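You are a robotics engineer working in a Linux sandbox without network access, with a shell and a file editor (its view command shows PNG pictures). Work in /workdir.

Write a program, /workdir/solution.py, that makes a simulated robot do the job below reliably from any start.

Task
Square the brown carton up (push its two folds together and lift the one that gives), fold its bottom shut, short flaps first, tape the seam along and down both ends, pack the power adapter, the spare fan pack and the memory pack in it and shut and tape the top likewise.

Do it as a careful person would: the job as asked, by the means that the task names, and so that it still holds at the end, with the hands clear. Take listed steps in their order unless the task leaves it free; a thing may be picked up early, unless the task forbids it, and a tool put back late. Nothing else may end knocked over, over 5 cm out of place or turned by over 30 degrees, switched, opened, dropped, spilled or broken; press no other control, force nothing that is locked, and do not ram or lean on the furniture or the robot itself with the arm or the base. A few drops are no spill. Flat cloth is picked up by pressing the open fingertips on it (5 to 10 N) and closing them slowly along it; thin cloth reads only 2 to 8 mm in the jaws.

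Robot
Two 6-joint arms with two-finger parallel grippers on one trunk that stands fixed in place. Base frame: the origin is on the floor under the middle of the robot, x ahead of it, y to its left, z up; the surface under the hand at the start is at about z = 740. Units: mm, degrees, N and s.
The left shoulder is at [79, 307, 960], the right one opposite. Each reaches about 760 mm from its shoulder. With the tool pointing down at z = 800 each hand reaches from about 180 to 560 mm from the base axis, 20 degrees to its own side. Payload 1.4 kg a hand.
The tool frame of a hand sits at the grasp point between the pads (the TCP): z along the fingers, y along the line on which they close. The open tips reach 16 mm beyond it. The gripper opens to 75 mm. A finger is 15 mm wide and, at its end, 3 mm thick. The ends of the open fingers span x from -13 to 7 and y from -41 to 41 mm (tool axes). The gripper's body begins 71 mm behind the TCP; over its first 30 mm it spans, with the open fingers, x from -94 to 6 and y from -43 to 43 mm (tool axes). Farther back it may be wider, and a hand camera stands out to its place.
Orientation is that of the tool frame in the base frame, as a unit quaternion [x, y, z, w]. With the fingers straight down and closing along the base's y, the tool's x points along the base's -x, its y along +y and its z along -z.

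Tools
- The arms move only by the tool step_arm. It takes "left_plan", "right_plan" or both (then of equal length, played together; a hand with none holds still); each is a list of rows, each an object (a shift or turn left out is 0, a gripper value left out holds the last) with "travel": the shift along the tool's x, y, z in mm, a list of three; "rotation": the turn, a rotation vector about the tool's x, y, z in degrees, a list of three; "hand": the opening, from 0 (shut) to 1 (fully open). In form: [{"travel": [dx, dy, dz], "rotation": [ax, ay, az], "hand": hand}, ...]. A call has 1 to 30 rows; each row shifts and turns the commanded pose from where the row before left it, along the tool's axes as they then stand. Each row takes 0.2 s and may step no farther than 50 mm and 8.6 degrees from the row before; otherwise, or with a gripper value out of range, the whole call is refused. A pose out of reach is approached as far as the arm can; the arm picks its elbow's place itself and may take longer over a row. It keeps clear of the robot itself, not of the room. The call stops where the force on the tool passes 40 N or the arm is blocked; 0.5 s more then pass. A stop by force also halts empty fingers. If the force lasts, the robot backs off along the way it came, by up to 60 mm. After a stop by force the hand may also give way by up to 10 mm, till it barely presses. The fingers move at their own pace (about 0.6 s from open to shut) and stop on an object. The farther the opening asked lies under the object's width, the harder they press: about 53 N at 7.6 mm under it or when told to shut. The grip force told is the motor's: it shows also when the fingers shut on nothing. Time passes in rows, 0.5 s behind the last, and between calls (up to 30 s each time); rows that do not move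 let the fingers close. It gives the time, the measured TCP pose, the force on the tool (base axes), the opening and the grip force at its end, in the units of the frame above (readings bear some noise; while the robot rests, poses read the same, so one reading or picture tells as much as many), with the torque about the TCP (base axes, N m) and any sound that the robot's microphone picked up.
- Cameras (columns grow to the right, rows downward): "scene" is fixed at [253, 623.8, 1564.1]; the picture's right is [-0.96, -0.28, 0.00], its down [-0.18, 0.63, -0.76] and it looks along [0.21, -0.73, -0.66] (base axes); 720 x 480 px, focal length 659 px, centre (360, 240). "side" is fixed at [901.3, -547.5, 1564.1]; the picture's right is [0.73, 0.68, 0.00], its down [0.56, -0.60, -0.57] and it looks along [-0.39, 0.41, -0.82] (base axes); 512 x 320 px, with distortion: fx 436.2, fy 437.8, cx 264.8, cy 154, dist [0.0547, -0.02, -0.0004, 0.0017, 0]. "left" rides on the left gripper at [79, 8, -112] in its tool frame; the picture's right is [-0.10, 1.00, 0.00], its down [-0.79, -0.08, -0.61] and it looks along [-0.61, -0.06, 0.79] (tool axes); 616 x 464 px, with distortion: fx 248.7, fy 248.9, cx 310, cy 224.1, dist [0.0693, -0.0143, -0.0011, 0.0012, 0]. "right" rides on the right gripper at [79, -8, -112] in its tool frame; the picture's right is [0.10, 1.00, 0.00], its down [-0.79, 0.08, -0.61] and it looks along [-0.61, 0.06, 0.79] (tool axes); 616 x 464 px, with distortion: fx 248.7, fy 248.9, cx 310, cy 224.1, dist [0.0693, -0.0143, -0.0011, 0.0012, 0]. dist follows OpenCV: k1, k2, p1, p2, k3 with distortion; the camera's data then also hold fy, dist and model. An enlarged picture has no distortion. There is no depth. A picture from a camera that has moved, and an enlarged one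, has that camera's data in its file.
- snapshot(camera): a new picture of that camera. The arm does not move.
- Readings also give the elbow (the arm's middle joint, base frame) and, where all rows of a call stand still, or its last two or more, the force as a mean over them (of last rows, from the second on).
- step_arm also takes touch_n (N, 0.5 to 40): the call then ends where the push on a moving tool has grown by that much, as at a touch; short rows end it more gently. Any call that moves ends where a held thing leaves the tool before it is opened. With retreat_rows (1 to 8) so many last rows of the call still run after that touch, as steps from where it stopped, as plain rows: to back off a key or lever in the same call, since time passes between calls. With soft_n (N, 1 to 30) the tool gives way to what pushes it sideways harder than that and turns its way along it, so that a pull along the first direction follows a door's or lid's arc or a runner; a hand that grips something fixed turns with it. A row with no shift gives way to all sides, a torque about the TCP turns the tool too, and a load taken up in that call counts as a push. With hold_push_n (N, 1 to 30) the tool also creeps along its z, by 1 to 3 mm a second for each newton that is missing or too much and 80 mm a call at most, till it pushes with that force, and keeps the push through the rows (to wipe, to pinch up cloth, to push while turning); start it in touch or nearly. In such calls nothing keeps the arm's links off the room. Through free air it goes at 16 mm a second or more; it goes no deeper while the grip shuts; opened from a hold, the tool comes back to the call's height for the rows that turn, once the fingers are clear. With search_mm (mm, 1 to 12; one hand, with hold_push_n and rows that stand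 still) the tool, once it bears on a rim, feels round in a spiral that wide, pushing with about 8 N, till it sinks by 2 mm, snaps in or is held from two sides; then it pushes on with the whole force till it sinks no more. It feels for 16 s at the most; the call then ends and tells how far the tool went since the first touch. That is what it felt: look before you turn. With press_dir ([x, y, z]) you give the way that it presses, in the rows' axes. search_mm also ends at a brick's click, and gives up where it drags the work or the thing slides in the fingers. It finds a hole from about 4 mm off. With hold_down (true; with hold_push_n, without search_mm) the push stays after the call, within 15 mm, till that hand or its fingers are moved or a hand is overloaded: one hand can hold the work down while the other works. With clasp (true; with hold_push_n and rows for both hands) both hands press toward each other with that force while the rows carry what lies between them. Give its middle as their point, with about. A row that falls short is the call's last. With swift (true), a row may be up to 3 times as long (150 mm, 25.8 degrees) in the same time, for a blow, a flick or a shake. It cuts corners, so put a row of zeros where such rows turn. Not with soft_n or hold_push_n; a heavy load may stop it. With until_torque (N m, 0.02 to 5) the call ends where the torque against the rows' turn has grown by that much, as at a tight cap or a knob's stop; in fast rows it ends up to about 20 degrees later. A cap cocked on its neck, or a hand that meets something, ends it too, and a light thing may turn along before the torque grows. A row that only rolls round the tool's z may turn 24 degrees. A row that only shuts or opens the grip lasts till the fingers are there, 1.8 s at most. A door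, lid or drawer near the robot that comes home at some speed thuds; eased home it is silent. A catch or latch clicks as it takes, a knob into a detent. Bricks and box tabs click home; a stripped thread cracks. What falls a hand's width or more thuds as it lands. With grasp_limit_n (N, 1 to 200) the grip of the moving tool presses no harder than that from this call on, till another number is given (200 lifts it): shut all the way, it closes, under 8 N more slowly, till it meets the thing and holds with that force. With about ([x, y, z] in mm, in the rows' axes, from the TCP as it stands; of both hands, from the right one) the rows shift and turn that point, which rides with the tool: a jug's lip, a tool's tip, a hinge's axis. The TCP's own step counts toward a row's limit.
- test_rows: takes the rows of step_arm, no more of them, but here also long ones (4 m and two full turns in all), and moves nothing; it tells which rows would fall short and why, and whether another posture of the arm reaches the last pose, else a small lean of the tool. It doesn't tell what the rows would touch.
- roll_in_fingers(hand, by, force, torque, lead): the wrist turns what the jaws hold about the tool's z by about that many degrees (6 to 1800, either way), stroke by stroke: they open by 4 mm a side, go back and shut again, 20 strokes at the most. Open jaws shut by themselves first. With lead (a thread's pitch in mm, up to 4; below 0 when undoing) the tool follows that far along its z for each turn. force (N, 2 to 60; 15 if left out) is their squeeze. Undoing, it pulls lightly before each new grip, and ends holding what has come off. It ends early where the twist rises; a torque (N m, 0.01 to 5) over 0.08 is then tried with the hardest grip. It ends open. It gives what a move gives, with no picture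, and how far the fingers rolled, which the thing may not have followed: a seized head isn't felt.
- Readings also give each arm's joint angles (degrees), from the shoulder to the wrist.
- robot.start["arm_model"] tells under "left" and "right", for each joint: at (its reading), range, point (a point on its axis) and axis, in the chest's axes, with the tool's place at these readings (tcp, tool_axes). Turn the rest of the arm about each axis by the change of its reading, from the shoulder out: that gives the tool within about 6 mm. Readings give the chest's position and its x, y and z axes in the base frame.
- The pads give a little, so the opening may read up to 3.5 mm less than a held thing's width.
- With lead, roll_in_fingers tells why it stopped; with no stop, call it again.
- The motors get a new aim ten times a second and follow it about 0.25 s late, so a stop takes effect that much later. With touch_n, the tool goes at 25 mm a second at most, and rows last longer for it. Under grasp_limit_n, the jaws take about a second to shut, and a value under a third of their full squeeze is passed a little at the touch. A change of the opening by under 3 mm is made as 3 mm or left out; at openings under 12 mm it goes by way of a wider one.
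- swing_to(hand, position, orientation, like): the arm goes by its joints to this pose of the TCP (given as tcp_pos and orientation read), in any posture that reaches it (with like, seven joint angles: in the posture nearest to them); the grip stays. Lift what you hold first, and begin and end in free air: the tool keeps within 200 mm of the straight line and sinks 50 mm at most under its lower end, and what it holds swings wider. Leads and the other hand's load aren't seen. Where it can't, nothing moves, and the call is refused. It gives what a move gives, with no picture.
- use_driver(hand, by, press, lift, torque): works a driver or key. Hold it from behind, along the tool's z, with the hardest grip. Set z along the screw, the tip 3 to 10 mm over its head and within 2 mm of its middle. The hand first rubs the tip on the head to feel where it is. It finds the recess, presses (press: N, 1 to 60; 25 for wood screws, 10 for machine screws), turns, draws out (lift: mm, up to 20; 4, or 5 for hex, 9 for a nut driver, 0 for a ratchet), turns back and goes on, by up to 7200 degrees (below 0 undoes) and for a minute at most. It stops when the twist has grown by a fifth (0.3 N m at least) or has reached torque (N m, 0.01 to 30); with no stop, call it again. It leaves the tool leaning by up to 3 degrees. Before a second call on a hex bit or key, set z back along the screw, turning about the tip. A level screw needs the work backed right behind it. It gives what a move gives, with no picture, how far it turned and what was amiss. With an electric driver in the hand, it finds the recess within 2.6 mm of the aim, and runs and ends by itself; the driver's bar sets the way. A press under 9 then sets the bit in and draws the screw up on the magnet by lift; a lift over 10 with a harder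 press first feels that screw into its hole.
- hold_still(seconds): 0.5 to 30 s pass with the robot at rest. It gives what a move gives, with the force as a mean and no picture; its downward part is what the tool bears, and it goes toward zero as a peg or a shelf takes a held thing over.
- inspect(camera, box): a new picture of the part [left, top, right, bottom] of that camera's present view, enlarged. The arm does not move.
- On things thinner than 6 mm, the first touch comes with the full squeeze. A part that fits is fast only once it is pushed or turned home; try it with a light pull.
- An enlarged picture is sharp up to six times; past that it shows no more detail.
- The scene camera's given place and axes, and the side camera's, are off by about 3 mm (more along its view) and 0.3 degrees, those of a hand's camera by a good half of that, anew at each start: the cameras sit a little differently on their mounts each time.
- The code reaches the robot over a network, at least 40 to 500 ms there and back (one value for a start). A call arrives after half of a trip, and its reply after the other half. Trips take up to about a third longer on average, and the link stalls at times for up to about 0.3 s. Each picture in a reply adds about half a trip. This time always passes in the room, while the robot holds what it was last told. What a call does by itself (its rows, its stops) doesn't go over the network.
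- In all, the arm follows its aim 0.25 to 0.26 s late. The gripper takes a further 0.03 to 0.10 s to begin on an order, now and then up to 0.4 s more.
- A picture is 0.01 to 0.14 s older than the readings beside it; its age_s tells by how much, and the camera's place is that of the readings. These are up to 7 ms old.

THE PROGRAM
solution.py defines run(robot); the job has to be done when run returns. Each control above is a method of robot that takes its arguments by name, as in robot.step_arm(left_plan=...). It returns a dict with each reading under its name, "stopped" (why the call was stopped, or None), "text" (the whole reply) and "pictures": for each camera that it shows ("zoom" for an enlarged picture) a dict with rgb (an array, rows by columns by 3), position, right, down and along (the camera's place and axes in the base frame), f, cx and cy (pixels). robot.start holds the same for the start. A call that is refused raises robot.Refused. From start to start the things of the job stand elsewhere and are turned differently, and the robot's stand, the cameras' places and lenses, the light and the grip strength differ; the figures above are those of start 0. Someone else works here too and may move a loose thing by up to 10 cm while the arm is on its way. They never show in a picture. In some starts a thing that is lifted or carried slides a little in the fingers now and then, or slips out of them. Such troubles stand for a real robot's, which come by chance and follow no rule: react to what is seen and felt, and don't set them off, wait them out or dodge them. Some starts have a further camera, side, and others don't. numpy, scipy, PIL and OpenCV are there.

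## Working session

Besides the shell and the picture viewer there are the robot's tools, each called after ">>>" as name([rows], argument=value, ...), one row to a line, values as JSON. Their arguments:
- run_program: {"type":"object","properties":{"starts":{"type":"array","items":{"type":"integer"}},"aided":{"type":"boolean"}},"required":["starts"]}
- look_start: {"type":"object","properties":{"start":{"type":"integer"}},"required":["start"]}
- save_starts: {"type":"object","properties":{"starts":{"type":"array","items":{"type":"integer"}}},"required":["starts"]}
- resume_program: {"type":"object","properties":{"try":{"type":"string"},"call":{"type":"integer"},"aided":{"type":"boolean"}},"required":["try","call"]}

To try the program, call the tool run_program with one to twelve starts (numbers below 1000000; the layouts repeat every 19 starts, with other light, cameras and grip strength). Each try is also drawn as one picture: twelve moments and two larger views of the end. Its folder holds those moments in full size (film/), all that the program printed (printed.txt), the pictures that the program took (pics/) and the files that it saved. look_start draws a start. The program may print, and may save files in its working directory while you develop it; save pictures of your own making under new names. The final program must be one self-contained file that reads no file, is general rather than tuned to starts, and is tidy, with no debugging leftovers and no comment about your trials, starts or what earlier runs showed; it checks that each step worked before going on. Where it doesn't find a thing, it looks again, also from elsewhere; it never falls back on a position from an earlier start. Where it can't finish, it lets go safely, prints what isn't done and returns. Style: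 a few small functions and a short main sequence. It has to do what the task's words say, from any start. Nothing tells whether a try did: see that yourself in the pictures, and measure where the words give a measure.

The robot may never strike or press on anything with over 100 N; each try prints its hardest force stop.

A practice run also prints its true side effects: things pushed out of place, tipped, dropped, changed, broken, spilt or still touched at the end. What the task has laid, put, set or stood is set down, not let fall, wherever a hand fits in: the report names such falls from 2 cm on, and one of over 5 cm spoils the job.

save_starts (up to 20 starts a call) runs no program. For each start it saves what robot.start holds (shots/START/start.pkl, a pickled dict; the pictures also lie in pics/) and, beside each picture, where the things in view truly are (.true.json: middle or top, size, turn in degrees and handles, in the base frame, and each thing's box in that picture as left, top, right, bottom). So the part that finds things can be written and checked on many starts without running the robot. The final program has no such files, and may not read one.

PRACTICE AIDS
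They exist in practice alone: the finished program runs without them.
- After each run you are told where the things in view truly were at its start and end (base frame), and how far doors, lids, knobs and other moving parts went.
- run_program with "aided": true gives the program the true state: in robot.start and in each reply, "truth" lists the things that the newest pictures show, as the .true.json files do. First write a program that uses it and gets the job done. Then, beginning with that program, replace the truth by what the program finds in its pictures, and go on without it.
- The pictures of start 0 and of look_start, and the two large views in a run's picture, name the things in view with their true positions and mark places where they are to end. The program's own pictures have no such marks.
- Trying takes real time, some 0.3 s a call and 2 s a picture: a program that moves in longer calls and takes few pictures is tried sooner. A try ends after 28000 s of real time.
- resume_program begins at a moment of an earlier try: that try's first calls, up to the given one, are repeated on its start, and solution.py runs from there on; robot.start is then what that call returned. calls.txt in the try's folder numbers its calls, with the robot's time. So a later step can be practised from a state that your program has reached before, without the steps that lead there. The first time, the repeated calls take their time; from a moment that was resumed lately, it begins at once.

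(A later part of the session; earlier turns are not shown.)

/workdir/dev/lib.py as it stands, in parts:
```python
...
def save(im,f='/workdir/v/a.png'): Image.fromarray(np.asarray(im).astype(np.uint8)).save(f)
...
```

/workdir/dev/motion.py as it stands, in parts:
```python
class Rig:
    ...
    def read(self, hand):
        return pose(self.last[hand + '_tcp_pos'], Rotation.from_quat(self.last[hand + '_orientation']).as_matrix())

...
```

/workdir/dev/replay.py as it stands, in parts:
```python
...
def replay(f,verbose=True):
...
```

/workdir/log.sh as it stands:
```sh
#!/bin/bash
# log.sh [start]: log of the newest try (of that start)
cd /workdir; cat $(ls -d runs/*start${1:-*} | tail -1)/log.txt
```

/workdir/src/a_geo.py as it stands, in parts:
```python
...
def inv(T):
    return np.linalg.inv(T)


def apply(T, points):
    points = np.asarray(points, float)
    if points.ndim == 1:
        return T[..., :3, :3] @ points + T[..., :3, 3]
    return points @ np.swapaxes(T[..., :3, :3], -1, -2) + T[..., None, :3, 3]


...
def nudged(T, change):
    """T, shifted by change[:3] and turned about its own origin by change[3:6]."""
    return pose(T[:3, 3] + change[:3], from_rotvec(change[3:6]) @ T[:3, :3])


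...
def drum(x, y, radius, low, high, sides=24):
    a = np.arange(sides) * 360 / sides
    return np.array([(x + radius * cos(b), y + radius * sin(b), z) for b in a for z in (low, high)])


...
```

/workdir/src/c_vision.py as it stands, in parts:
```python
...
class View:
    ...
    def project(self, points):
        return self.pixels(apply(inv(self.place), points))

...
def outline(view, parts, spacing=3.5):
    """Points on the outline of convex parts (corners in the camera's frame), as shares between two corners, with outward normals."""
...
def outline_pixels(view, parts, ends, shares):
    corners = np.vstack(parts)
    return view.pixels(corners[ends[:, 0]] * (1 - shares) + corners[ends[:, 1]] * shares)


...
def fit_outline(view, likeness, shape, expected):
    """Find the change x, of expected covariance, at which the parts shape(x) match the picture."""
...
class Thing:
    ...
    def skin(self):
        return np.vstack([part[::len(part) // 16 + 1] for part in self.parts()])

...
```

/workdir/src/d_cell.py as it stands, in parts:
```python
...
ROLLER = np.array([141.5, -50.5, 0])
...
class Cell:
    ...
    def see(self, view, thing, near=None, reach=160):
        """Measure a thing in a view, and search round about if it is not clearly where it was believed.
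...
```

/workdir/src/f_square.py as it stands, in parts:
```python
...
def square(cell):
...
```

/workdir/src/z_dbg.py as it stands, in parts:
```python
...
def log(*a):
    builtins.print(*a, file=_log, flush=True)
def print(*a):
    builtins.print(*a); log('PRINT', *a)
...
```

>>> run_program(starts=[12,17,9], aided=true)

```text
start 12: the program ran to its end; ended at 485 s after 210 calls; force stops 0; side effects: none; picture: runs/070_start12/film.png
truly, at the start (base frame, mm): brown carton middle [420.0, -173.0, 750.0], turned -90.0 degrees; power adapter middle [542.0, 14.0, 763.0], turned -87.0 degrees; brown carton inside top [380.0, -173.0, 826.0], turned -90.0 degrees; spare fan pack middle [433.0, 142.0, 761.0], turned 56.0 degrees; memory pack middle [590.0, 101.0, 758.0], turned -62.0 degrees; brown carton back bottom flap middle [335.0, -323.0, 759.0], turned to 0.0 degrees (shut 90.0, open 0.0); brown carton front bottom flap middle [336.0, -173.0, 750.0], turned to 0.0 degrees (shut 90.0, open 0.0); brown carton left bottom flap middle [340.0, -138.0, 756.0], turned to 0.0 degrees (shut 90.0, open 0.0); brown carton right bottom flap middle [339.0, -358.0, 752.0], turned to -0.0 degrees (shut 90.0, open 0.0); brown carton back wall middle [419.0, -323.0, 759.0], turned to 178.0 degrees (shut 90.0, open 0.0); brown carton left wall middle [420.0, -138.0, 756.0], turned to 2.0 degrees (shut 90.0, open 0.0); grey work board middle [449.0, -248.0, 744.0], turned -90.0 degrees; brown carton right wall middle [419.0, -358.0, 752.0], turned to 2.0 degrees (shut 90.0, open 0.0); brown carton back top flap middle [503.0, -323.0, 759.0], turned to 0.0 degrees (shut 90.0, open 0.0); brown carton front top flap middle [503.0, -173.0, 750.0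], turned to 0.0 degrees (shut 90.0, open 0.0); brown carton left top flap middle [500.0, -138.0, 756.0], turned to 0.0 degrees (shut 90.0, open 0.0)
truly, at the end (base frame, mm): brown carton middle [348.0, -164.0, 869.0], turned -54.0 degrees; power adapter middle [321.0, 58.0, 763.0], turned -73.0 degrees; brown carton inside top [410.0, -118.0, 909.0], turned -54.0 degrees; spare fan pack middle [433.0, 142.0, 761.0], turned 56.0 degrees; memory pack middle [590.0, 101.0, 758.0], turned -62.0 degrees; red tape gun middle [444.0, -557.0, 777.0], turned 6.0 degrees; brown carton right wall middle [477.0, -211.0, 869.0], turned to 87.5 degrees (shut 90.0, open 0.0); grey work board middle [449.0, -248.0, 744.0], turned -90.0 degrees; brown carton right top flap middle [477.0, -211.0, 790.0], turned to -0.0 degrees (shut 90.0, open 0.0); brown carton right bottom flap middle [456.0, -180.0, 912.0], turned to 88.7 degrees (shut 90.0, open 0.0); brown carton front bottom flap middle [372.0, -146.0, 938.0], turned to 53.2 degrees (shut 90.0, open 0.0); brown carton front top flap middle [348.0, -163.0, 786.0], turned to 0.6 degrees (shut 90.0, open 0.0); brown carton back bottom flap middle [452.0, -95.0, 940.0], turned to 49.2 degrees (shut 90.0, open 0.0); brown carton back wall middle [475.0, -78.0, 869.0], turned to 92.5 degrees (shut 90.0, open 0.0); brown carton back top flap middle [474.0, -79.0, 786.0], turned to 2.5 degrees (shut 90.0, open 0.0); brown carton left bottom flap middle [367.0, -62.0, 908.0], turned to 95.0 degrees (shut 90.0, open 0.0)
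truly, parts that move: brown carton back bottom flap turns from 90 (shut) to 0 (open) degrees: 0 at the start, -12.1 to 90.3 on the way, 49.2 at the end; brown carton front bottom flap turns from 90 (shut) to 0 (open) degrees: 0 at the start, 0 to 90.4 on the way, 53.2 at the end; brown carton left bottom flap turns from 90 (shut) to 0 (open) degrees: 0 at the start, -0.1 to 172 on the way, 95 at the end; brown carton right bottom flap turns from 90 (shut) to 0 (open) degrees: -0 at the start, -0 to 96.4 on the way, 88.7 at the end; brown carton back wall turns from 90 (shut) to 0 (open) degrees: 178 at the start, 45 to 178 on the way, 92.5 at the end; brown carton left wall turns from 90 (shut) to 0 (open) degrees: 2 at the start, 2 to 135 on the way, 87.5 at the end; brown carton right wall turns from 90 (shut) to 0 (open) degrees: 2 at the start, 2 to 135 on the way, 87.5 at the end; brown carton back top flap turns from 90 (shut) to 0 (open) degrees: 0 at the start, 0 to 6.6 on the way, 2.5 at the end

start 17: the program ran to its end; ended at 949 s after 421 calls; force stops 0; side effects: none; picture: runs/070_start17/film.png
truly, at the start (base frame, mm): brown carton middle [380.0, -155.0, 750.0], turned -90.0 degrees; power adapter middle [521.0, 80.0, 763.0], turned 72.0 degrees; brown carton inside top [340.0, -155.0, 826.0], turned -90.0 degrees; spare fan pack middle [333.0, 8.0, 761.0], turned -106.0 degrees; memory pack middle [347.0, 149.0, 758.0], turned 93.0 degrees; brown carton front bottom flap middle [296.0, -155.0, 750.0], turned to 0.0 degrees (shut 90.0, open 0.0); brown carton left bottom flap middle [300.0, -120.0, 756.0], turned to 0.0 degrees (shut 90.0, open 0.0); brown carton left wall middle [380.0, -120.0, 756.0], turned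 to 2.0 degrees (shut 90.0, open 0.0); brown carton back wall middle [380.0, -305.0, 759.0], turned to 178.0 degrees (shut 90.0, open 0.0); brown carton back bottom flap middle [296.0, -305.0, 759.0], turned to 0.0 degrees (shut 90.0, open 0.0); grey work board middle [410.0, -230.0, 744.0], turned -90.0 degrees; brown carton front top flap middle [464.0, -155.0, 750.0], turned to 0.0 degrees (shut 90.0, open 0.0); brown carton right bottom flap middle [300.0, -340.0, 752.0], turned to -0.0 degrees (shut 90.0, open 0.0); brown carton right wall middle [380.0, -340.0, 752.0], turned to 2.0 degrees (shut 90.0, open 0.0); brown carton left top flap middle [460.0, -120.0, 756.0], turned to 0.0 degrees (shut 90.0, open 0.0); brown carton back top flap middle [464.0, -305.0, 759.0], turned to 0.0 degrees (shut 90.0, open 0.0)
truly, at the end (base frame, mm): brown carton middle [490.0, -85.0, 795.0], turned -55.0 degrees; brown carton inside top [428.0, -129.0, 756.0], turned -55.0 degrees; spare fan pack middle [491.0, -159.0, 768.0], turned -146.0 degrees; memory pack middle [478.0, -167.0, 791.0], turned 36.0 degrees; red tape gun middle [410.0, -545.0, 777.0], turned 6.0 degrees; brown carton back wall middle [366.0, -175.0, 795.0], turned to 90.8 degrees (shut 90.0, open 0.0); brown carton back top flap middle [397.0, -153.0, 841.0], turned to 90.2 degrees (shut 90.0, open 0.0); brown carton right top flap middle [470.0, -191.0, 837.0], turned to 89.9 degrees (shut 90.0, open 0.0); grey work board middle [411.0, -231.0, 744.0], turned -90.0 degrees; brown carton right wall middle [492.0, -222.0, 795.0], turned to 89.2 degrees (shut 90.0, open 0.0); brown carton back bottom flap middle [397.0, -153.0, 750.0], turned to 90.0 degrees (shut 90.0, open 0.0); brown carton front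 top flap middle [459.0, -107.0, 841.0], turned to 90.3 degrees (shut 90.0, open 0.0); brown carton left top flap middle [386.0, -70.0, 837.0], turned to 90.0 degrees (shut 90.0, open 0.0); brown carton front bottom flap middle [459.0, -107.0, 750.0], turned to 90.0 degrees (shut 90.0, open 0.0); brown carton left wall middle [364.0, -39.0, 795.0], turned to 89.2 degrees (shut 90.0, open 0.0); brown carton left bottom flap middle [386.0, -70.0, 754.0], turned to 91.2 degrees (shut 90.0, open 0.0)
truly, parts that move: brown carton front bottom flap turns from 90 (shut) to 0 (open) degrees: 0 at the start, 0 to 90.5 on the way, 90 at the end; brown carton left bottom flap turns from 90 (shut) to 0 (open) degrees: 0 at the start, 0 to 172 on the way, 91.2 at the end; brown carton left wall turns from 90 (shut) to 0 (open) degrees: 2 at the start, 2 to 135 on the way, 89.2 at the end; brown carton back wall turns from 90 (shut) to 0 (open) degrees: 178 at the start, 45 to 178 on the way, 90.8 at the end; brown carton back bottom flap turns from 90 (shut) to 0 (open) degrees: 0 at the start, -13.5 to 90.3 on the way, 90 at the end; brown carton front top flap turns from 90 (shut) to 0 (open) degrees: 0 at the start, -2.7 to 90.3 on the way, 90.3 at the end; brown carton right bottom flap turns from 90 (shut) to 0 (open) degrees: -0 at the start, -0 to 97.5 on the way, 89.7 at the end; brown carton right wall turns from 90 (shut) to 0 (open) degrees: 2 at the start, 2 to 135 on the way, 89.2 at the end

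start 9: the program ran to its end; ended at 375 s after 175 calls; force stops 0; side effects: parcel back bottom is still touched; pk gun is still touched; picture: runs/070_start9/film.png
truly, at the start (base frame, mm): brown carton middle [526.0, -183.0, 750.0], turned -90.0 degrees; power adapter middle [690.0, -16.0, 763.0], turned -9.0 degrees; brown carton inside top [486.0, -183.0, 826.0], turned -90.0 degrees; spare fan pack middle [429.0, -16.0, 761.0], turned -115.0 degrees; memory pack middle [677.0, 125.0, 758.0], turned -95.0 degrees; brown carton left bottom flap middle [446.0, -148.0, 756.0], turned to 0.0 degrees (shut 90.0, open 0.0); brown carton front bottom flap middle [442.0, -183.0, 750.0], turned to 0.0 degrees (shut 90.0, open 0.0); brown carton back bottom flap middle [443.0, -333.0, 759.0], turned to 0.0 degrees (shut 90.0, open 0.0); brown carton left wall middle [526.0, -148.0, 756.0], turned to 2.0 degrees (shut 90.0, open 0.0); brown carton right bottom flap middle [447.0, -368.0, 752.0], turned to -0.0 degrees (shut 90.0, open 0.0); brown carton back wall middle [526.0, -333.0, 759.0], turned to 178.0 degrees (shut 90.0, open 0.0); grey work board middle [556.0, -258.0, 744.0], turned -90.0 degrees; brown carton right wall middle [526.0, -368.0, 752.0], turned to 2.0 degrees (shut 90.0, open 0.0); brown carton left top flap middle [606.0, -148.0, 756.0], turned to 0.0 degrees (shut 90.0, open 0.0); brown carton front top flap middle [610.0, -183.0, 750.0], turned to 0.0 degrees (shut 90.0, open 0.0); brown carton back top flap middle [610.0, -333.0, 759.0], turned to 0.0 degrees (shut 90.0, open 0.0)
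truly, at the end (base frame, mm): brown carton middle [432.0, -124.0, 869.0], turned -53.0 degrees; power adapter middle [690.0, -16.0, 763.0], turned -9.0 degrees; brown carton inside top [493.0, -77.0, 909.0], turned -53.0 degrees; spare fan pack middle [432.0, 125.0, 761.0], turned -115.0 degrees; memory pack middle [677.0, 125.0, 758.0], turned -95.0 degrees; brown carton back bottom flap middle [527.0, -58.0, 915.0], turned to 90.3 degrees (shut 90.0, open 0.0); brown carton left bottom flap middle [449.0, -21.0, 909.0], turned to 93.5 degrees (shut 90.0, open 0.0); red tape gun middle [398.0, 46.0, 1071.0], turned -50.0 degrees; brown carton back wall middle [558.0, -35.0, 869.0], turned to 92.0 degrees (shut 90.0, open 0.0); brown carton left wall middle [427.0, 10.0, 869.0], turned to 88.0 degrees (shut 90.0, open 0.0); brown carton front bottom flap middle [463.0, -101.0, 915.0], turned to 90.3 degrees (shut 90.0, open 0.0); brown carton right bottom flap middle [541.0, -137.0, 911.0], turned to 90.0 degrees (shut 90.0, open 0.0); brown carton back top flap middle [557.0, -35.0, 786.0], turned to 1.8 degrees (shut 90.0, open 0.0); brown carton left top flap middle [427.0, 10.0, 790.0], turned to 0.0 degrees (shut 90.0, open 0.0); brown carton right wall middle [563.0, -168.0, 869.0], turned to 88.0 degrees (shut 90.0, open 0.0); brown carton front top flap middle [433.0, -124.0, 786.0], turned to 0.3 degrees (shut 90.0, open 0.0)
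truly, parts that move: brown carton left bottom flap turns from 90 (shut) to 0 (open) degrees: 0 at the start, 0 to 172 on the way, 93.5 at the end; brown carton front bottom flap turns from 90 (shut) to 0 (open) degrees: 0 at the start, -4.2 to 90.4 on the way, 90.3 at the end; brown carton back bottom flap turns from 90 (shut) to 0 (open) degrees: 0 at the start, -12.9 to 90.3 on the way, 90.3 at the end; brown carton left wall turns from 90 (shut) to 0 (open) degrees: 2 at the start, 2 to 135 on the way, 88 at the end; brown carton right bottom flap turns from 90 (shut) to 0 (open) degrees: -0 at the start, -0 to 105.2 on the way, 90 at the end; brown carton back wall turns from 90 (shut) to 0 (open) degrees: 178 at the start, 45 to 178 on the way, 92 at the end; brown carton right wall turns from 90 (shut) to 0 (open) degrees: 2 at the start, 2 to 135 on the way, 88 at the end; brown carton left top flap turns from 90 (shut) to 0 (open) degrees: 0 at the start, 0 to 0 on the way, 0 at the end
```

```bash
cd /workdir && echo == 17; ./log.sh 17 | sed -n '/CHECKPOINT shut /,/CHECKPOINT turned/p' | cut -c1-130 | grep -v "^see.*\(scene\|right\) carton"; ./log.sh 17 | grep "HEARD\|CHECK\|NO$"; echo == 12;  ./log.sh 12 | tail -24 | cut -c1-160; echo == 9;  ./log.sh 9 | tail -22 | cut -c1-200
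```

```text
== 17
CHECKPOINT shut 148 t 316.1
see62 right tape gun 0.81/183 d1.0 err 1,-2,1 -0.3
see63 scene tape gun NO
see64 right tape gun 0.75/129 d1.7 err 2,-2,0 0.4
[155] r -329,293,-64 F0,0,1 w55 | 408,-126,869 y126 t0 1,?,88,53,?
[156] r -330,293,-103 F0,0,0 w55 | 408,-126,869 y126 t0 1,?,88,53,?
[157] r -329,292,-104 F0,0,1 w22 | 408,-126,869 y126 t0 1,?,88,53,?
[158] r -453,139,-73 F0,1,-5 w22 | 408,-126,869 y126 t0 1,?,88,53,?
[159] r -413,145,-72 F-1,1,-4 w22 | 408,-126,869 y126 t0 1,?,88,53,?
[160] r -416,145,-82 F0,1,-3 w22 | 408,-126,869 y126 t0 1,?,88,?,?
[161] r -323,320,-102 F0,1,1 w55 | 408,-126,869 y126 t0 1,?,88,?,?
[162] r -317,319,-49 F-1,0,-1 w55 | 408,-126,869 y126 t0 1,?,88,53,?
see65 right tape gun 0.77/162 d1.2 err 3,0,0 0.5
see66 scene tape gun NO
see67 right tape gun 0.95/182 d0.8 err 0,-1,1 -0.1
[169] r -326,322,-65 F0,0,0 w55 | 408,-126,869 y126 t0 1,?,88,53,?
[170] r -326,322,-103 F1,0,1 w55 | 408,-126,869 y126 t0 1,?,88,?,?
[171] r -325,322,-102 F-1,0,2 w22 | 408,-126,869 y126 t0 1,?,88,?,?
[172] r -415,146,-71 F1,0,-5 w22 | 408,-126,869 y126 t0 1,?,88,?,?
[173] r -415,145,-26 F-2,1,-5 w22 | 408,-126,869 y126 t0 1,?,88,53,?
see69 left carton 0.87/217 d1.8 err 0,0,0,0 T 1,95,88,53,48 E 1,90,85,52,49
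[179] l 70,-1,72 F0,0,4 w72 | 408,-126,869 y126 t0 1,95,88,64,61
[180] l 68,-3,58 F1,0,7 w42 | 407,-126,869 y126 t0 1,95,89,82,81
[181] l 68,-3,49 F6,0,16 w42 | 407,-127,869 y126 t0 1,95,90,90,90
[182] r -152,-3,-16 F-1,-1,-4 w22 | 407,-126,869 y126 t0 1,95,90,90,90
[183] r -140,-2,-16 F-2,-2,-3 w22 | 407,-126,869 y126 t0 1,95,90,90,90
[184] r -121,0,-15 F-5,0,-3 w22 | 408,-127,869 y126 t0 1,95,90,90,90
      [185] heard: rip
[185] r -120,1,7 F-6,0,-6 w22 | 408,-127,869 y126 t0 1,95,90,90,90
      [186] heard: rip
[186] r -119,1,37 F-5,0,-5 w22 | 408,-127,869 y126 t0 1,95,90,90,90
[187] r -125,-3,53 F1,1,-5 w22 | 408,-127,869 y126 t0 1,95,90,90,90
[188] r -123,-7,72 F0,0,-3 w22 | 408,-128,869 y126 t0 1,95,90,90,90
[189] r -104,-3,73 F-1,-1,-4 w22 | 409,-128,869 y126 t0 1,95,90,90,90
      [190] heard: rip
[190] r -96,5,58 F-1,2,0 w22 | 409,-128,869 y126 t0 1,95,90,90,90
      [191] heard: rip
[191] r -74,3,57 F-1,1,3 w22 | 409,-129,869 y126 t0 1,95,90,90,90
      [192] heard: rip, rip
[192] r -49,0,57 F-2,0,5 w22 | 409,-129,869 y126 t0 1,95,90,90,90
[193] l 105,-20,80 F1,1,0 w42 | 410,-129,869 y126 t0 1,95,90,90,90
[194] l 74,-131,105 F3,4,-1 | 410,-129,869 y126 t0 1,95,90,90,90
      [195] heard: rip
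[195] r -11,-2,57 F-1,0,5 w22 | 410,-129,869 y126 t0 1,95,90,90,90
      [196] heard: rip
[196] r 17,-2,57 F-1,0,5 w22 | 410,-129,869 y126 t0 1,95,90,90,90
      [197] heard: rip, rip
[197] r 46,-1,57 F-2,2,4 w22 | 410,-128,869 y126 t0 1,95,90,90,90
      [198] heard: rip
[198] r 77,-2,57 F-1,0,4 w22 | 410,-128,869 y126 t0 1,95,90,90,90
      [199] heard: rip
[199] r 111,-3,56 F-2,1,4 w22 | 408,-126,872 y126 t1 1,95,90,90,90
[200] l 47,-60,53 F-1,0,4 | 410,-128,869 y126 t0 1,95,90,90,90
[201] l 35,-60,52 F1,0,8 | 410,-128,869 y126 t0 1,95,90,90,90
[202] r 141,3,38 F-4,2,-6 w22 | 410,-128,869 y126 t0 1,95,90,90,90
[203] r 139,3,46 F-1,0,-4 w22 | 410,-128,869 y126 t0 1,95,90,90,90
[204] r 136,2,31 F-1,0,-4 w22 | 410,-128,869 y126 t0 1,95,90,90,90
      [205] heard: rip
[205] r 124,5,31 F3,1,-4 w22 | 410,-129,869 y126 t0 1,95,90,90,90
      [206] heard: rip
[206] r 124,1,11 F5,0,-3 w22 | 410,-129,869 y126 t0 1,95,90,90,90
      [207] heard: rip
[207] r 124,-1,-14 F5,0,-4 w22 | 410,-129,869 y126 t0 1,95,90,90,90
[208] r 124,-5,-17 F4,0,-6 w22 | 410,-129,869 y126 t0 1,95,90,90,90
      [209] heard: snap
[209] r 128,-13,-5 F5,-1,-1 w22 | 410,-129,869 y126 t0 1,95,90,90,90
[210] r 165,0,-15 F0,0,-4 w22 | 410,-129,869 y126 t0 1,95,90,90,90
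[211] l 59,-107,100 F1,2,-2 | 410,-129,869 y126 t0 1,95,90,90,90
[213] r 174,-4,116 F-2,2,-5 w22 | 410,-129,869 y126 t0 1,95,90,90,90
[217] r -413,148,-66 F0,0,-4 w22 | 410,-129,869 y126 t0 1,?,90,90,?
[218] r -414,148,-83 F0,0,-4 w22 | 410,-129,869 y126 t0 1,?,90,?,?
[219] r -323,322,-103 F0,1,0 w55 | 410,-129,869 y126 t0 1,?,90,?,?
[220] r -319,321,-48 F1,0,-1 w55 | 410,-129,869 y126 t0 1,?,90,90,?
see70 left carton 0.90/159 d1.6 err 0,-3,0,0 T 1,95,90,90,90 E 1,90,90,90,91
HEARD 15 1 err 0,-3,0,0 T 1,95,90,90,90 E 1,90,90,90,91
CHECKPOINT taped 223 t 494.8
see72 left carton NO
[229] l 114,52,-23 F9,-1,1 r -112,59,-29 F-8,0,0 | 412,-131,870 y127 t0 1,95,90,90,90
[231] l 114,56,-23 F7,0,0 r -112,56,-23 F-7,-1,2 | 340,-182,863 y126 t17 1,92,90,90,90
[233] l 114,-50,21 F8,1,0 r -111,-52,24 F-6,1,2 | 425,-122,797 y126 t1 -1,0,0,?,1
[234] l 169,-50,77 F0,0,0 r -160,-52,75 F-4,-1,-1 | 425,-123,795 y125 t0 -1,0,0,1,1
see74 left carton 0.76/112 d3.0 err 1,1,0,0 T -1,0,0,1,1 E -1,0,-1,1,1
CHECKPOINT turned 237 t 538.7
see5 scene power adapter NO
see6 scene memory pack NO
CHECKPOINT surveyed 31 t 63.6
CHECKPOINT room 46 t 87.9
see35 left carton NO
see42 left carton NO
CHECKPOINT square 86 t 180.2
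CHECKPOINT standing 101 t 209.8
CHECKPOINT shut 148 t 316.1
see63 scene tape gun NO
see66 scene tape gun NO
HEARD 15 1 err 0,-3,0,0 T 1,95,90,90,90 E 1,90,90,90,91
CHECKPOINT taped 223 t 494.8
see72 left carton NO
CHECKPOINT turned 237 t 538.7
see77 scene fan pack NO
see83 scene power adapter NO
see85 scene power adapter NO
see87 scene power adapter NO
see93 scene memory pack NO
CHECKPOINT packed 301 t 655.8
CHECKPOINT shut2 344 t 761.1
see108 scene tape gun NO
HEARD 19 3 err -1,0,0,0 T -1,90,90,90,90 E -1,90,90,90,89
CHECKPOINT taped2 406 t 921.5
see113 scene tape gun NO
CHECKPOINT home 419 t 941.9
CHECKPOINT end 421 t 949.4
== 12
see78 right tape gun 0.76/205 d0.7 err -1,-2,1 -0.2
see79 scene tape gun NO
see80 right tape gun NO
see81 right tape gun 0.77/208 d0.7 err -1,-2,1 -0.2
see82 scene tape gun NO
see83 right tape gun NO
see84 right tape gun 0.79/212 d0.7 err -1,-3,1 -0.2
Traceback (most recent call last):
  File "solution.py", line 1556, in steps
    VERBOSE[0] = n != 'surveyed'; f(cell); checkpoint(cell, n)
  File "solution.py", line 1596, in taping
    tape(cell); log('HEARD', cell.heard.count('rip'), cell.heard.count('snap'), against_truth(cell.carton))
  File "solution.py", line 1427, in tape
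    take_gun(cell)
  File "solution.py", line 1381, in take_gun
    shift_gun(cell, handy_place(cell))
  File "solution.py", line 1358, in shift_gun
    take(arm, gun, lambda: best_hold(arm, gun, TURNING_HOLDS, gun.place, place), 55, 23, 200)
  File "solution.py", line 1209, in take
    approach(thing, width, lambda: {arm: raised(thing.place @ choose_hold(), 60)})
  File "solution.py", line 937, in approach
    raise Trouble(f'the {thing.name} is not seen from near by')
<run_path>.Trouble: the tape gun is not seen from near by

== 9
[174] l 42,-60,55 F-2,-1,4 | 495,-80,869 y127 t0 2,94,90,90,90
      [175] left hand out of reach, approached as far as the arm can: row 1 (row 1: the arm would meet the robot's body; short by 0.0 mm and 0.0 degrees)
[175] l 42,-60,54 F0,0,5 | 495,-80,869 y127 t0 2,94,90,90,90
Traceback (most recent call last):
  File "solution.py", line 1556, in steps
    VERBOSE[0] = n != 'surveyed'; f(cell); checkpoint(cell, n)
  File "solution.py", line 1596, in taping
    tape(cell); log('HEARD', cell.heard.count('rip'), cell.heard.count('snap'), against_truth(cell.carton))
  File "solution.py", line 1432, in tape
    lay_tape(cell)
  File "solution.py", line 1418, in lay_tape
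    left.hold_down(12)
  File "solution.py", line 322, in hold_down
    self.stay(15, hold_push_n=force, press_dir=(self.reading[:3, :3].T @ -Z).tolist(), hold_down=True)
  File "solution.py", line 314, in stay
    self.cell.play({self: np.tile(self.order, (rows, 1))}, {self: width}, **options)
  File "solution.py", line 1585, in play
    return _play(self, paths, widths, **options)
  File "solution.py", line 777, in play
    raise Trouble(f'a move was stopped: {stop or "out of reach"}')
<run_path>.Trouble: a move was stopped: out of reach
```

View /workdir/runs/070_start17/film.png

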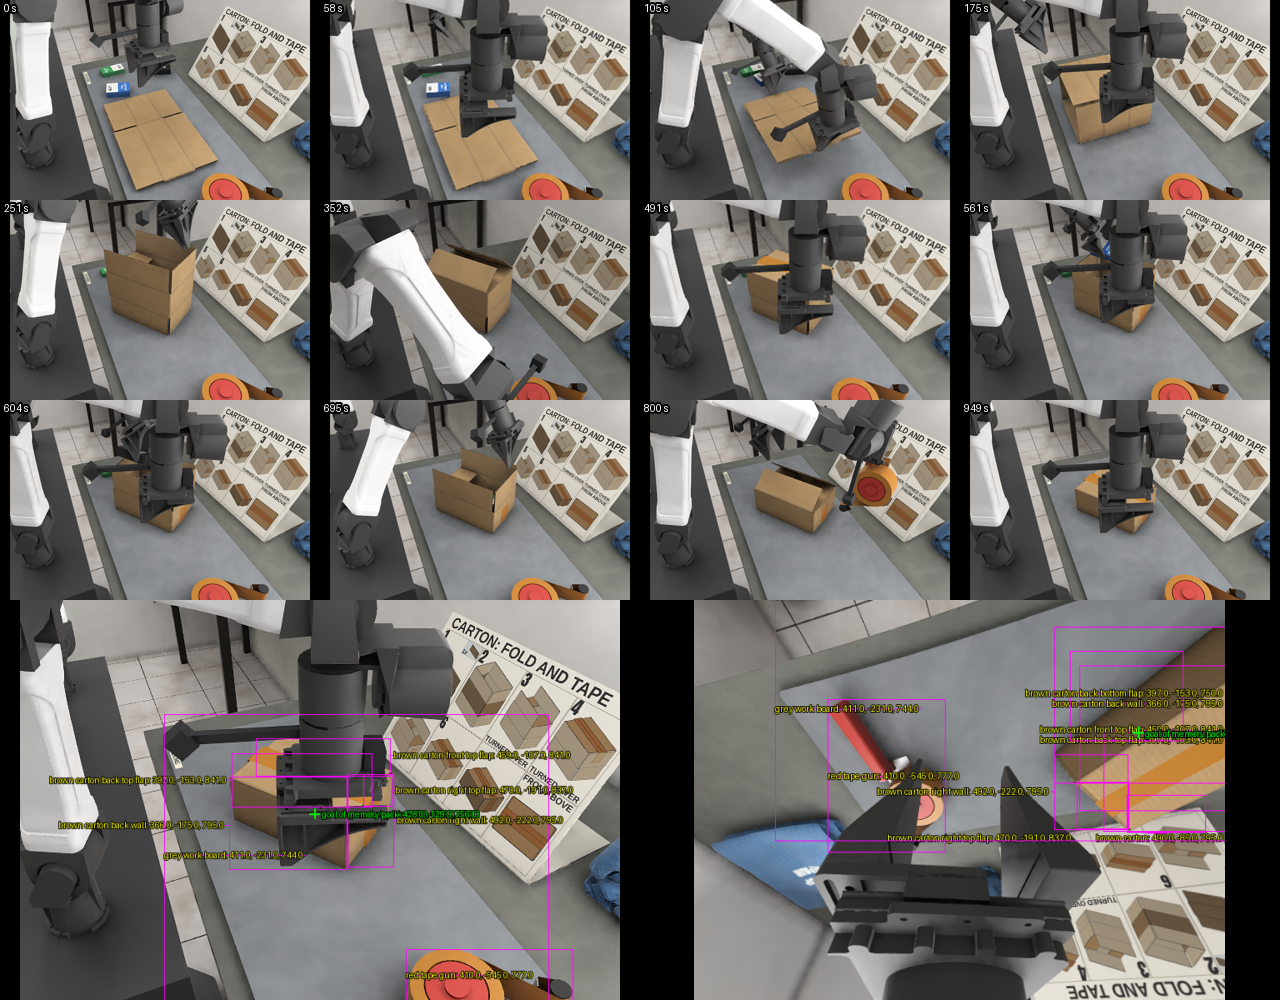

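```bash
cd /workdir && ./log.sh 17 | sed -n '/CHECKPOINT shut2/,/CHECKPOINT taped2/p' | cut -c1-100 | sed -n '9,75p' | sed 's/ w22 | / /; s/^ *\[[0-9]*\] heard:/   /' | cut -c1-50 | paste - - - ; ./log.sh 17 | grep "see11"; python3 tools_view.py v/a.png 3 0.7 runs/070_start17/s070.jpg runs/070_start17/s112.jpg runs/070_start12/s080.jpg; cat tools_view.py | head -20
```

```text
[356] r -407,159,49 F2,0,-5 427,-128,795 y125 t0 -	see110 scene carton 0.96/228 d2.0 err 0,0,0,0 T -1	see111 left carton 0.98/249 d1.3 err 0,0,0,0 T -1,
[362] l 70,0,72 F1,0,3 w72 | 427,-128,795 y125 t0 	[363] l 67,-1,58 F0,-1,7 w44 | 427,-129,795 y125 t	[364] l 67,-2,49 F7,0,16 w43 | 427,-129,795 y125 t
[365] r -153,-3,-10 F-2,-1,-3 427,-129,795 y125 t0	[366] r -138,0,-15 F-1,0,-4 427,-129,795 y125 t0 -	    rip
[367] r -122,1,-16 F-5,-1,-4 427,-129,795 y125 t0 	    rip, snap, rip	[368] r -121,2,8 F-4,1,-5 427,-129,795 y125 t0 -1,
    rip	[369] r -120,0,38 F-6,0,-5 427,-129,795 y125 t0 -1	[370] r -125,-4,54 F0,1,-4 427,-129,795 y125 t0 -1
[371] r -124,-6,74 F-1,-1,-4 428,-129,795 y125 t0 	[372] r -103,-2,75 F-1,-1,-4 428,-130,795 y125 t0 	    rip
[373] r -97,4,59 F1,3,0 428,-130,795 y125 t0 -1,90	    rip	[374] r -74,4,58 F-1,-1,5 428,-130,795 y125 t0 -1,
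    rip, rip	[375] r -49,0,58 F-2,0,3 428,-130,795 y125 t0 -1,9	[376] l 101,-22,84 F-1,-1,-1 w44 | 428,-130,795 y1
[377] l 74,-129,108 F-1,-1,1 | 428,-130,795 y125 t	    rip	[378] r -13,-2,58 F-1,-2,5 428,-130,795 y125 t0 -1
    rip, rip	[379] r 17,-1,58 F-2,0,5 428,-130,795 y125 t0 -1,9	    rip
[380] r 45,-2,58 F-2,0,3 428,-130,795 y125 t0 -1,9	    rip	[381] r 78,-1,58 F-3,0,3 428,-130,795 y125 t0 -1,9
    rip, rip	[382] r 113,-2,58 F-2,1,1 428,-130,795 y125 t0 -1,	[383] l 47,-59,54 F2,2,4 | 428,-130,795 y125 t0 -1
[384] l 33,-61,52 F0,1,10 | 428,-130,795 y125 t0 -	[385] r 140,5,39 F-2,1,-4 428,-130,795 y125 t0 -1,	[386] r 139,-1,48 F0,1,-4 428,-130,795 y125 t0 -1,
[387] r 134,2,33 F-2,1,-4 428,-130,795 y125 t0 -1,	    rip	[388] r 124,5,34 F5,-1,-3 428,-130,795 y125 t0 -1,
    rip	[389] r 125,1,11 F5,0,-3 428,-130,795 y125 t0 -1,9	    rip, snap, rip
[390] r 125,1,-15 F4,2,-4 428,-130,795 y125 t0 -1,	[391] r 124,-3,-17 F4,-1,-4 428,-130,795 y125 t0 -	    snap
[392] r 129,-14,-4 F5,-1,-2 428,-131,795 y125 t0 -	[393] r 164,3,-13 F1,-2,-5 428,-131,795 y125 t0 -1	[394] l 59,-108,99 F0,0,0 | 428,-130,795 y125 t0 -
[396] r 175,-3,115 F0,0,-6 428,-130,795 y125 t0 -1	[400] r -407,161,8 F1,-2,-3 428,-130,795 y125 t0 -	[401] r -408,162,-8 F0,0,-3 428,-130,795 y125 t0 -
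[402] r -317,336,-29 F1,-1,0 w55 | 428,-130,795 y1	[403] r -314,335,27 F2,0,-1 w55 | 428,-130,795 y12	see112 left carton 0.87/141 d1.2 err -1,0,0,0 T -1
HEARD 19 3 err -1,0,0,0 T -1,90,90,90,90 E -1,90,9	CHECKPOINT taped2 406 t 921.5	
see11 right carton 0.99/164 d1.3 err -1,4,2,0 T 88,0,0,0,0 E 88,0,0,0,0
see110 scene carton 0.96/228 d2.0 err 0,0,0,0 T -1,90,88,52,50 E -1,90,85,53,51
see111 left carton 0.98/249 d1.3 err 0,0,0,0 T -1,90,88,52,50 E -1,90,85,51,50
see112 left carton 0.87/141 d1.2 err -1,0,0,0 T -1,90,90,90,90 E -1,90,90,90,89
see113 scene tape gun NO
see114 right tape gun 0.77/130 d1.7 err 3,-1,0 0.3
see115 right tape gun 0.81/187 d1.0 err 2,1,0 0.0
import sys,glob,json
from PIL import Image
def montage(files,cols,out,scale=1.0):
    ims=[Image.open(f).convert('RGB') for f in files]
    w=int(max(i.width for i in ims)*scale);h=int(max(i.height for i in ims)*scale)
    M=Image.new('RGB',(w*cols,h*((len(ims)+cols-1)//cols)))
    for k,i in enumerate(ims): M.paste(i.resize((int(i.width*scale),int(i.height*scale)),Image.LANCZOS),((k%cols)*w,(k//cols)*h))
    M.save(out)
if __name__=='__main__':
    montage(sys.argv[4:],int(sys.argv[2]),sys.argv[1],float(sys.argv[3]))
```

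View /workdir/v/a.png

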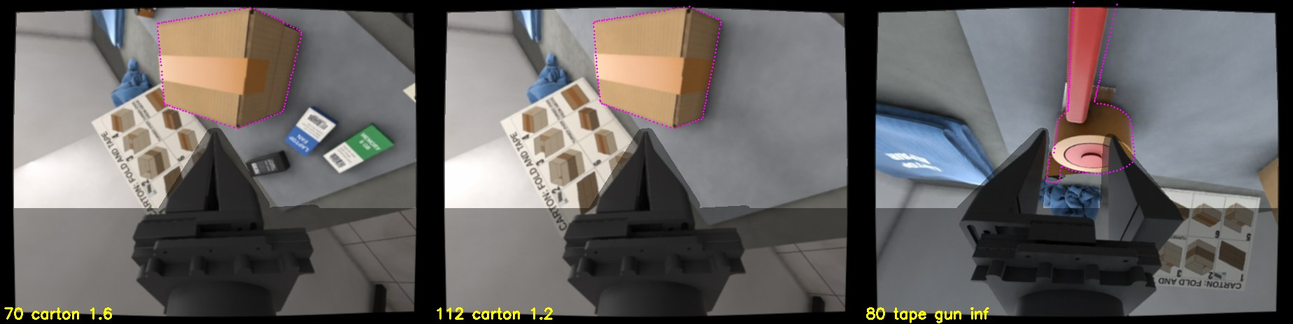

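```bash
cd /workdir && cat dev/replay.py; cat > /tmp/v.py <<'EOF'
from PIL import Image
import pickle,numpy as np,cv2
ims=[]
for f in ('070_start12/s078','070_start12/s080','070_start17/s067'):
    im=Image.open(f'/workdir/runs/{f}.jpg'); a=np.array(im).astype(int)
    m=(a[...,0]>200)&(a[...,1]<70)&(a[...,2]>200); ys,xs=np.nonzero(m); cx,cy=(xs.min()+xs.max())//2,(ys.min()+ys.max())//2
    ims.append(np.array(im.crop((cx-130,cy-130,cx+130,cy+130)).resize((520,520),Image.LANCZOS)))
Image.fromarray(np.hstack(ims)).save('/workdir/v/a.png')
EOF
python3 /tmp/v.py
```

```text
"""replay.py RUN n1 n2 ...: redo logged looks offline"""
import sys,os
exec(open('/workdir/dev/lib.py').read())
os.chdir('/tmp'); _ov=overlay
src=open('/workdir/src/z_dbg.py').read(); exec(src[:src.index('_see, _update')]); print=builtins.print
def replay(f,verbose=True):
    d=load(f); st=d['state']; c=Cell(Counted(type('R',(),dict(start=st['cell']['last'],Refused=None)))); restore(c,st)
    t={i.name:i for i in [c.board,c.carton,c.gun]+c.packs}[d['thing']]; eye=c.scene if d['eye']=='scene' else c.arms[d['eye']]
    v=c.prepared(eye,d['picture']); fits=[]; F=Belief.fit
    def fit(self,view,thing,place,values):
        r=F(self,view,thing,place,values); fits.append((r,(place,values))); return r
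    Belief.fit=fit; r=c.see(v,t,*d['args'],**d['options']); Belief.fit=F
    if verbose: print(f[-8:-4],t.name,[(round(a.share,2),a.count) for a,_ in fits],round(r,1),against_truth(t))
    if r>1e9 and fits:
        a,p=max(fits,key=lambda p:p[0].share*p[0].count); t.place,t.values=p; t.correct(a.change)
    return c,v,t,r
if __name__=='__main__':
    ims=[]
    for n in sys.argv[2:]:
        c,v,t,r=replay(glob.glob(f'/workdir/runs/{sys.argv[1]}*/s{int(n):03d}.pkl')[0])
        ims+=[overlay(v,[t],n),np.uint8(255*t.colours(v)[0]*(0.5+0.5*v.free))[...,None].repeat(3,2)]
    sheet(ims,4 if len(ims)>2 else 2,0.75 if len(ims)>2 else 1.2)Traceback (most recent call last):
  File "/tmp/v.py", line 6, in <module>
    m=(a[...,0]>200)&(a[...,1]<70)&(a[...,2]>200); ys,xs=np.nonzero(m); cx,cy=(xs.min()+xs.max())//2,(ys.min()+ys.max())//2
                                                                               ~~~~~~^^
    return umr_minimum(a, axis, None, out, keepdims, initial, where)
ValueError: zero-size array to reduction operation minimum which has no identity
```

View /workdir/v/a.png

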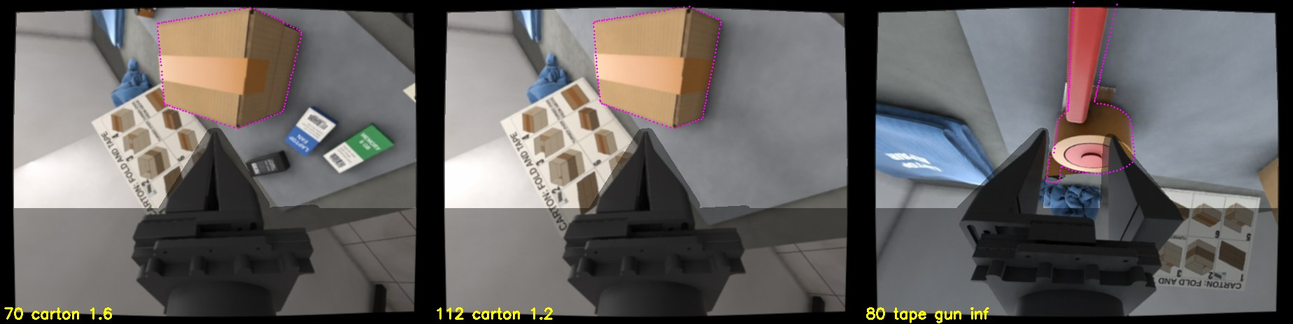

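```bash
cd /workdir && cat > /tmp/v.py <<'EOF'
import sys; a=sys.argv[1:]; sys.argv=['x']; __name__='m'
exec(open('/workdir/dev/replay.py').read())
top,bot=[],[]
for f in a:
    c,v,t,r=replay(f'/workdir/runs/{f}.pkl')
    P=v.project(apply(t.place,t.skin())); cx,cy=np.clip((P.min(0).clip(0)+P.max(0))/2,(110,110),(500,350)).astype(int)
    up=lambda im:cv2.resize(im[cy-110:cy+110,cx-110:cx+110],None,fx=2,fy=2,interpolation=cv2.INTER_CUBIC)
    A=up(v.rgb.astype(np.uint8)); B=up(np.uint8(255*t.colours(v)[0]*(0.5+0.5*v.free)))[...,None].repeat(3,2)
    parts=[apply(inv(v.place)@t.place,p) for p in t.parts()]; e,s,n=outline(v,parts,5)
    for p in outline_pixels(v,parts,e,s):
        for im in (A,B): cv2.circle(im,tuple(np.int32(np.round((p-(cx-110,cy-110))*2+0.5)).tolist()),1,(0,255,255),-1)
    top.append(A); bot.append(B)
Image.fromarray(np.vstack([np.hstack(top),np.hstack(bot)])).save('/workdir/v/a.png')
EOF
cp /tmp/v.py dev/crop.py; python3 dev/crop.py 070_start12/s078 070_start12/s080 070_start17/s114
```

```text
s078 tape gun [(np.float64(0.76), 205)] 0.7 err -1,-2,1 -0.2
s080 tape gun [(np.float64(0.58), 101), (np.float64(0.58), 101), (np.float64(0.58), 101), (np.float64(0.57), 100), (np.float64(0.28), 47)] inf err -1,-2,1 -0.2
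s114 tape gun [(np.float64(0.77), 130)] 1.7 err 3,-1,0 0.3
```

View /workdir/v/a.png

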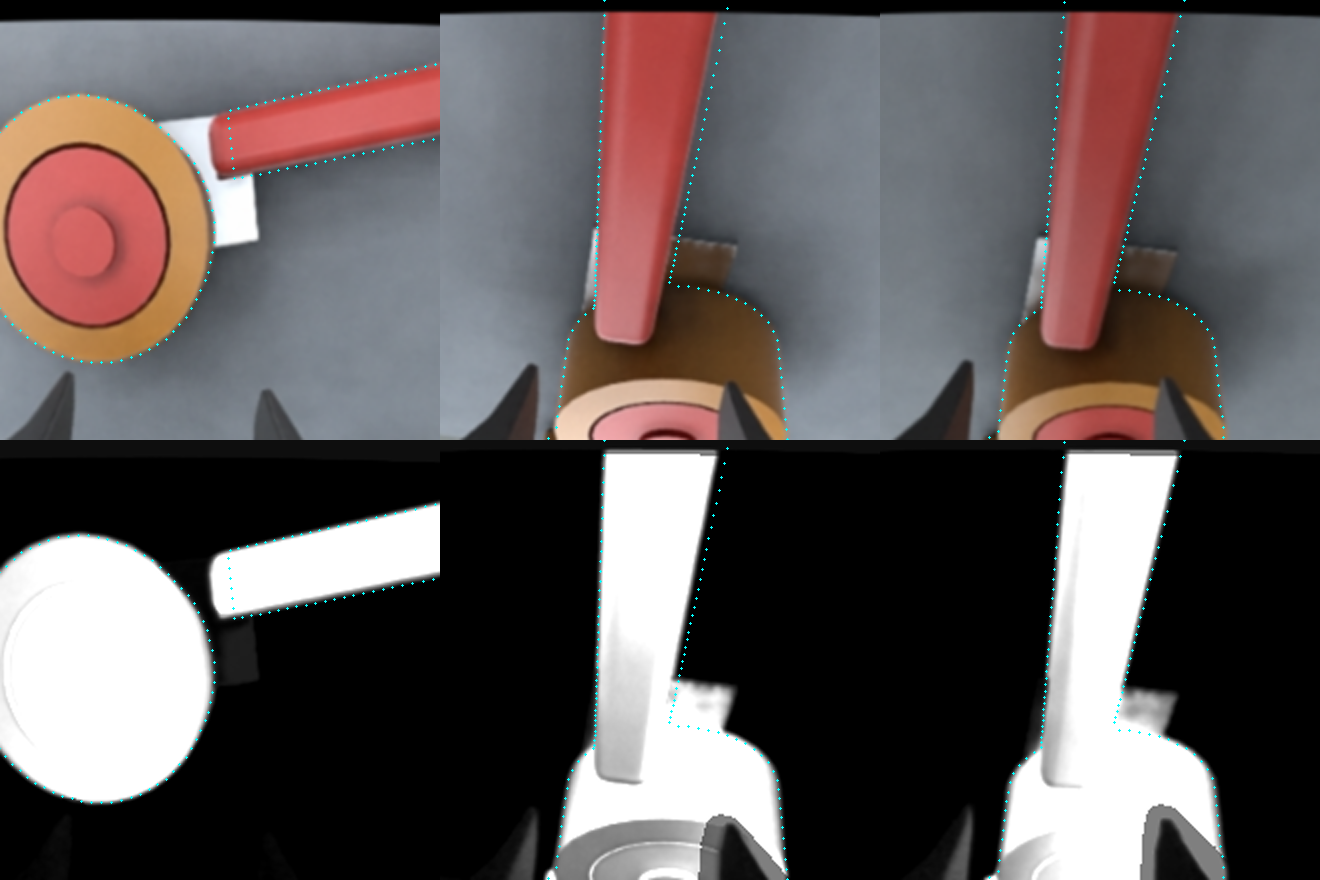

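```bash
cd /workdir && cat > dev/fitgun.py <<'EOF'
import sys; sys.argv=['x']; __name__='m'
exec(open('/workdir/dev/replay.py').read())
import re
files=[]
for L in sorted(glob.glob('/workdir/runs/0[67]*/log.txt')):
    if int(L.split('/')[-2][:3])<64: continue
    for m in re.finditer(r'see(\d+) (right|scene) tape gun',open(L).read()): files.append(L[:-7]+f's{int(m[1]):03d}.pkl')
data=[]
for f in files:
    if not os.path.exists(f): continue
    c,v,t,r=replay(f,False)
    if t.place is None: continue
    fit=c.belief.fit(v,t,t.place,t.values)
    if fit.count>60: data.append((c,v,t,t.colours(v)[0],np.diag(np.square([3,3,1.5,.7,.7,2.]))))
data=data[-36:]; print(len(data))
def shape(p):
    x0,x1,y0,y1,z0,z1,ch,cx,cy,r,d0,d1,rr=p
    prof=[(y,z) for y,s in ((y0,1),(y1,-1)) for z,u in ((z0,1),(z1,-1)) for y,z in ((y+s*ch,z),(y,z+u*ch))]
    return [drum(cx,cy,r,d0,d1),np.array([(x,y,z) for x in (x0,x1) for y,z in prof]),drum(*ROLLER[:2],rr,-24,24,8)]
def score(p):
    S=shape(p); o=[]
    for c,v,t,lk,E in data:
        f=fit_outline(v,lk,lambda x:[apply(inv(v.place)@nudged(t.place,x),q) for q in S],E); o.append(f.share)
    return np.mean(o),np.min(o)
p=np.array([-152,-23,-29,-6,-16,16,3,36,9,54,-24,24,12.]); best=score(p); print(best)
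for step in (2,1):
    for k in (6,2,3,4,5,1,0,9,10,11):
        for s in (step,-step):
            moved=False
            while True:
                q=p.copy(); q[k]+=s; r=score(q)
                if r[0]>best[0]+0.002 and q[6]>=0: p,best,moved=q,r,True
                else: break
            if moved: break
    print(p,best,flush=True)
EOF
timeout 560 python3 dev/fitgun.py
```

```text
36
(np.float64(0.8281643372622415), np.float64(0.7235294117647059))
[-152.  -23.  -29.   -6.  -16.   16.    3.   36.    9.   54.  -24.   26.   12.] (np.float64(0.8359801012843203), np.float64(0.7701149425287356))
[-152.  -23.  -29.   -7.  -16.   17.    3.   36.    9.   54.  -24.   26.   12.] (np.float64(0.8421083893545386), np.float64(0.7724550898203593))
```

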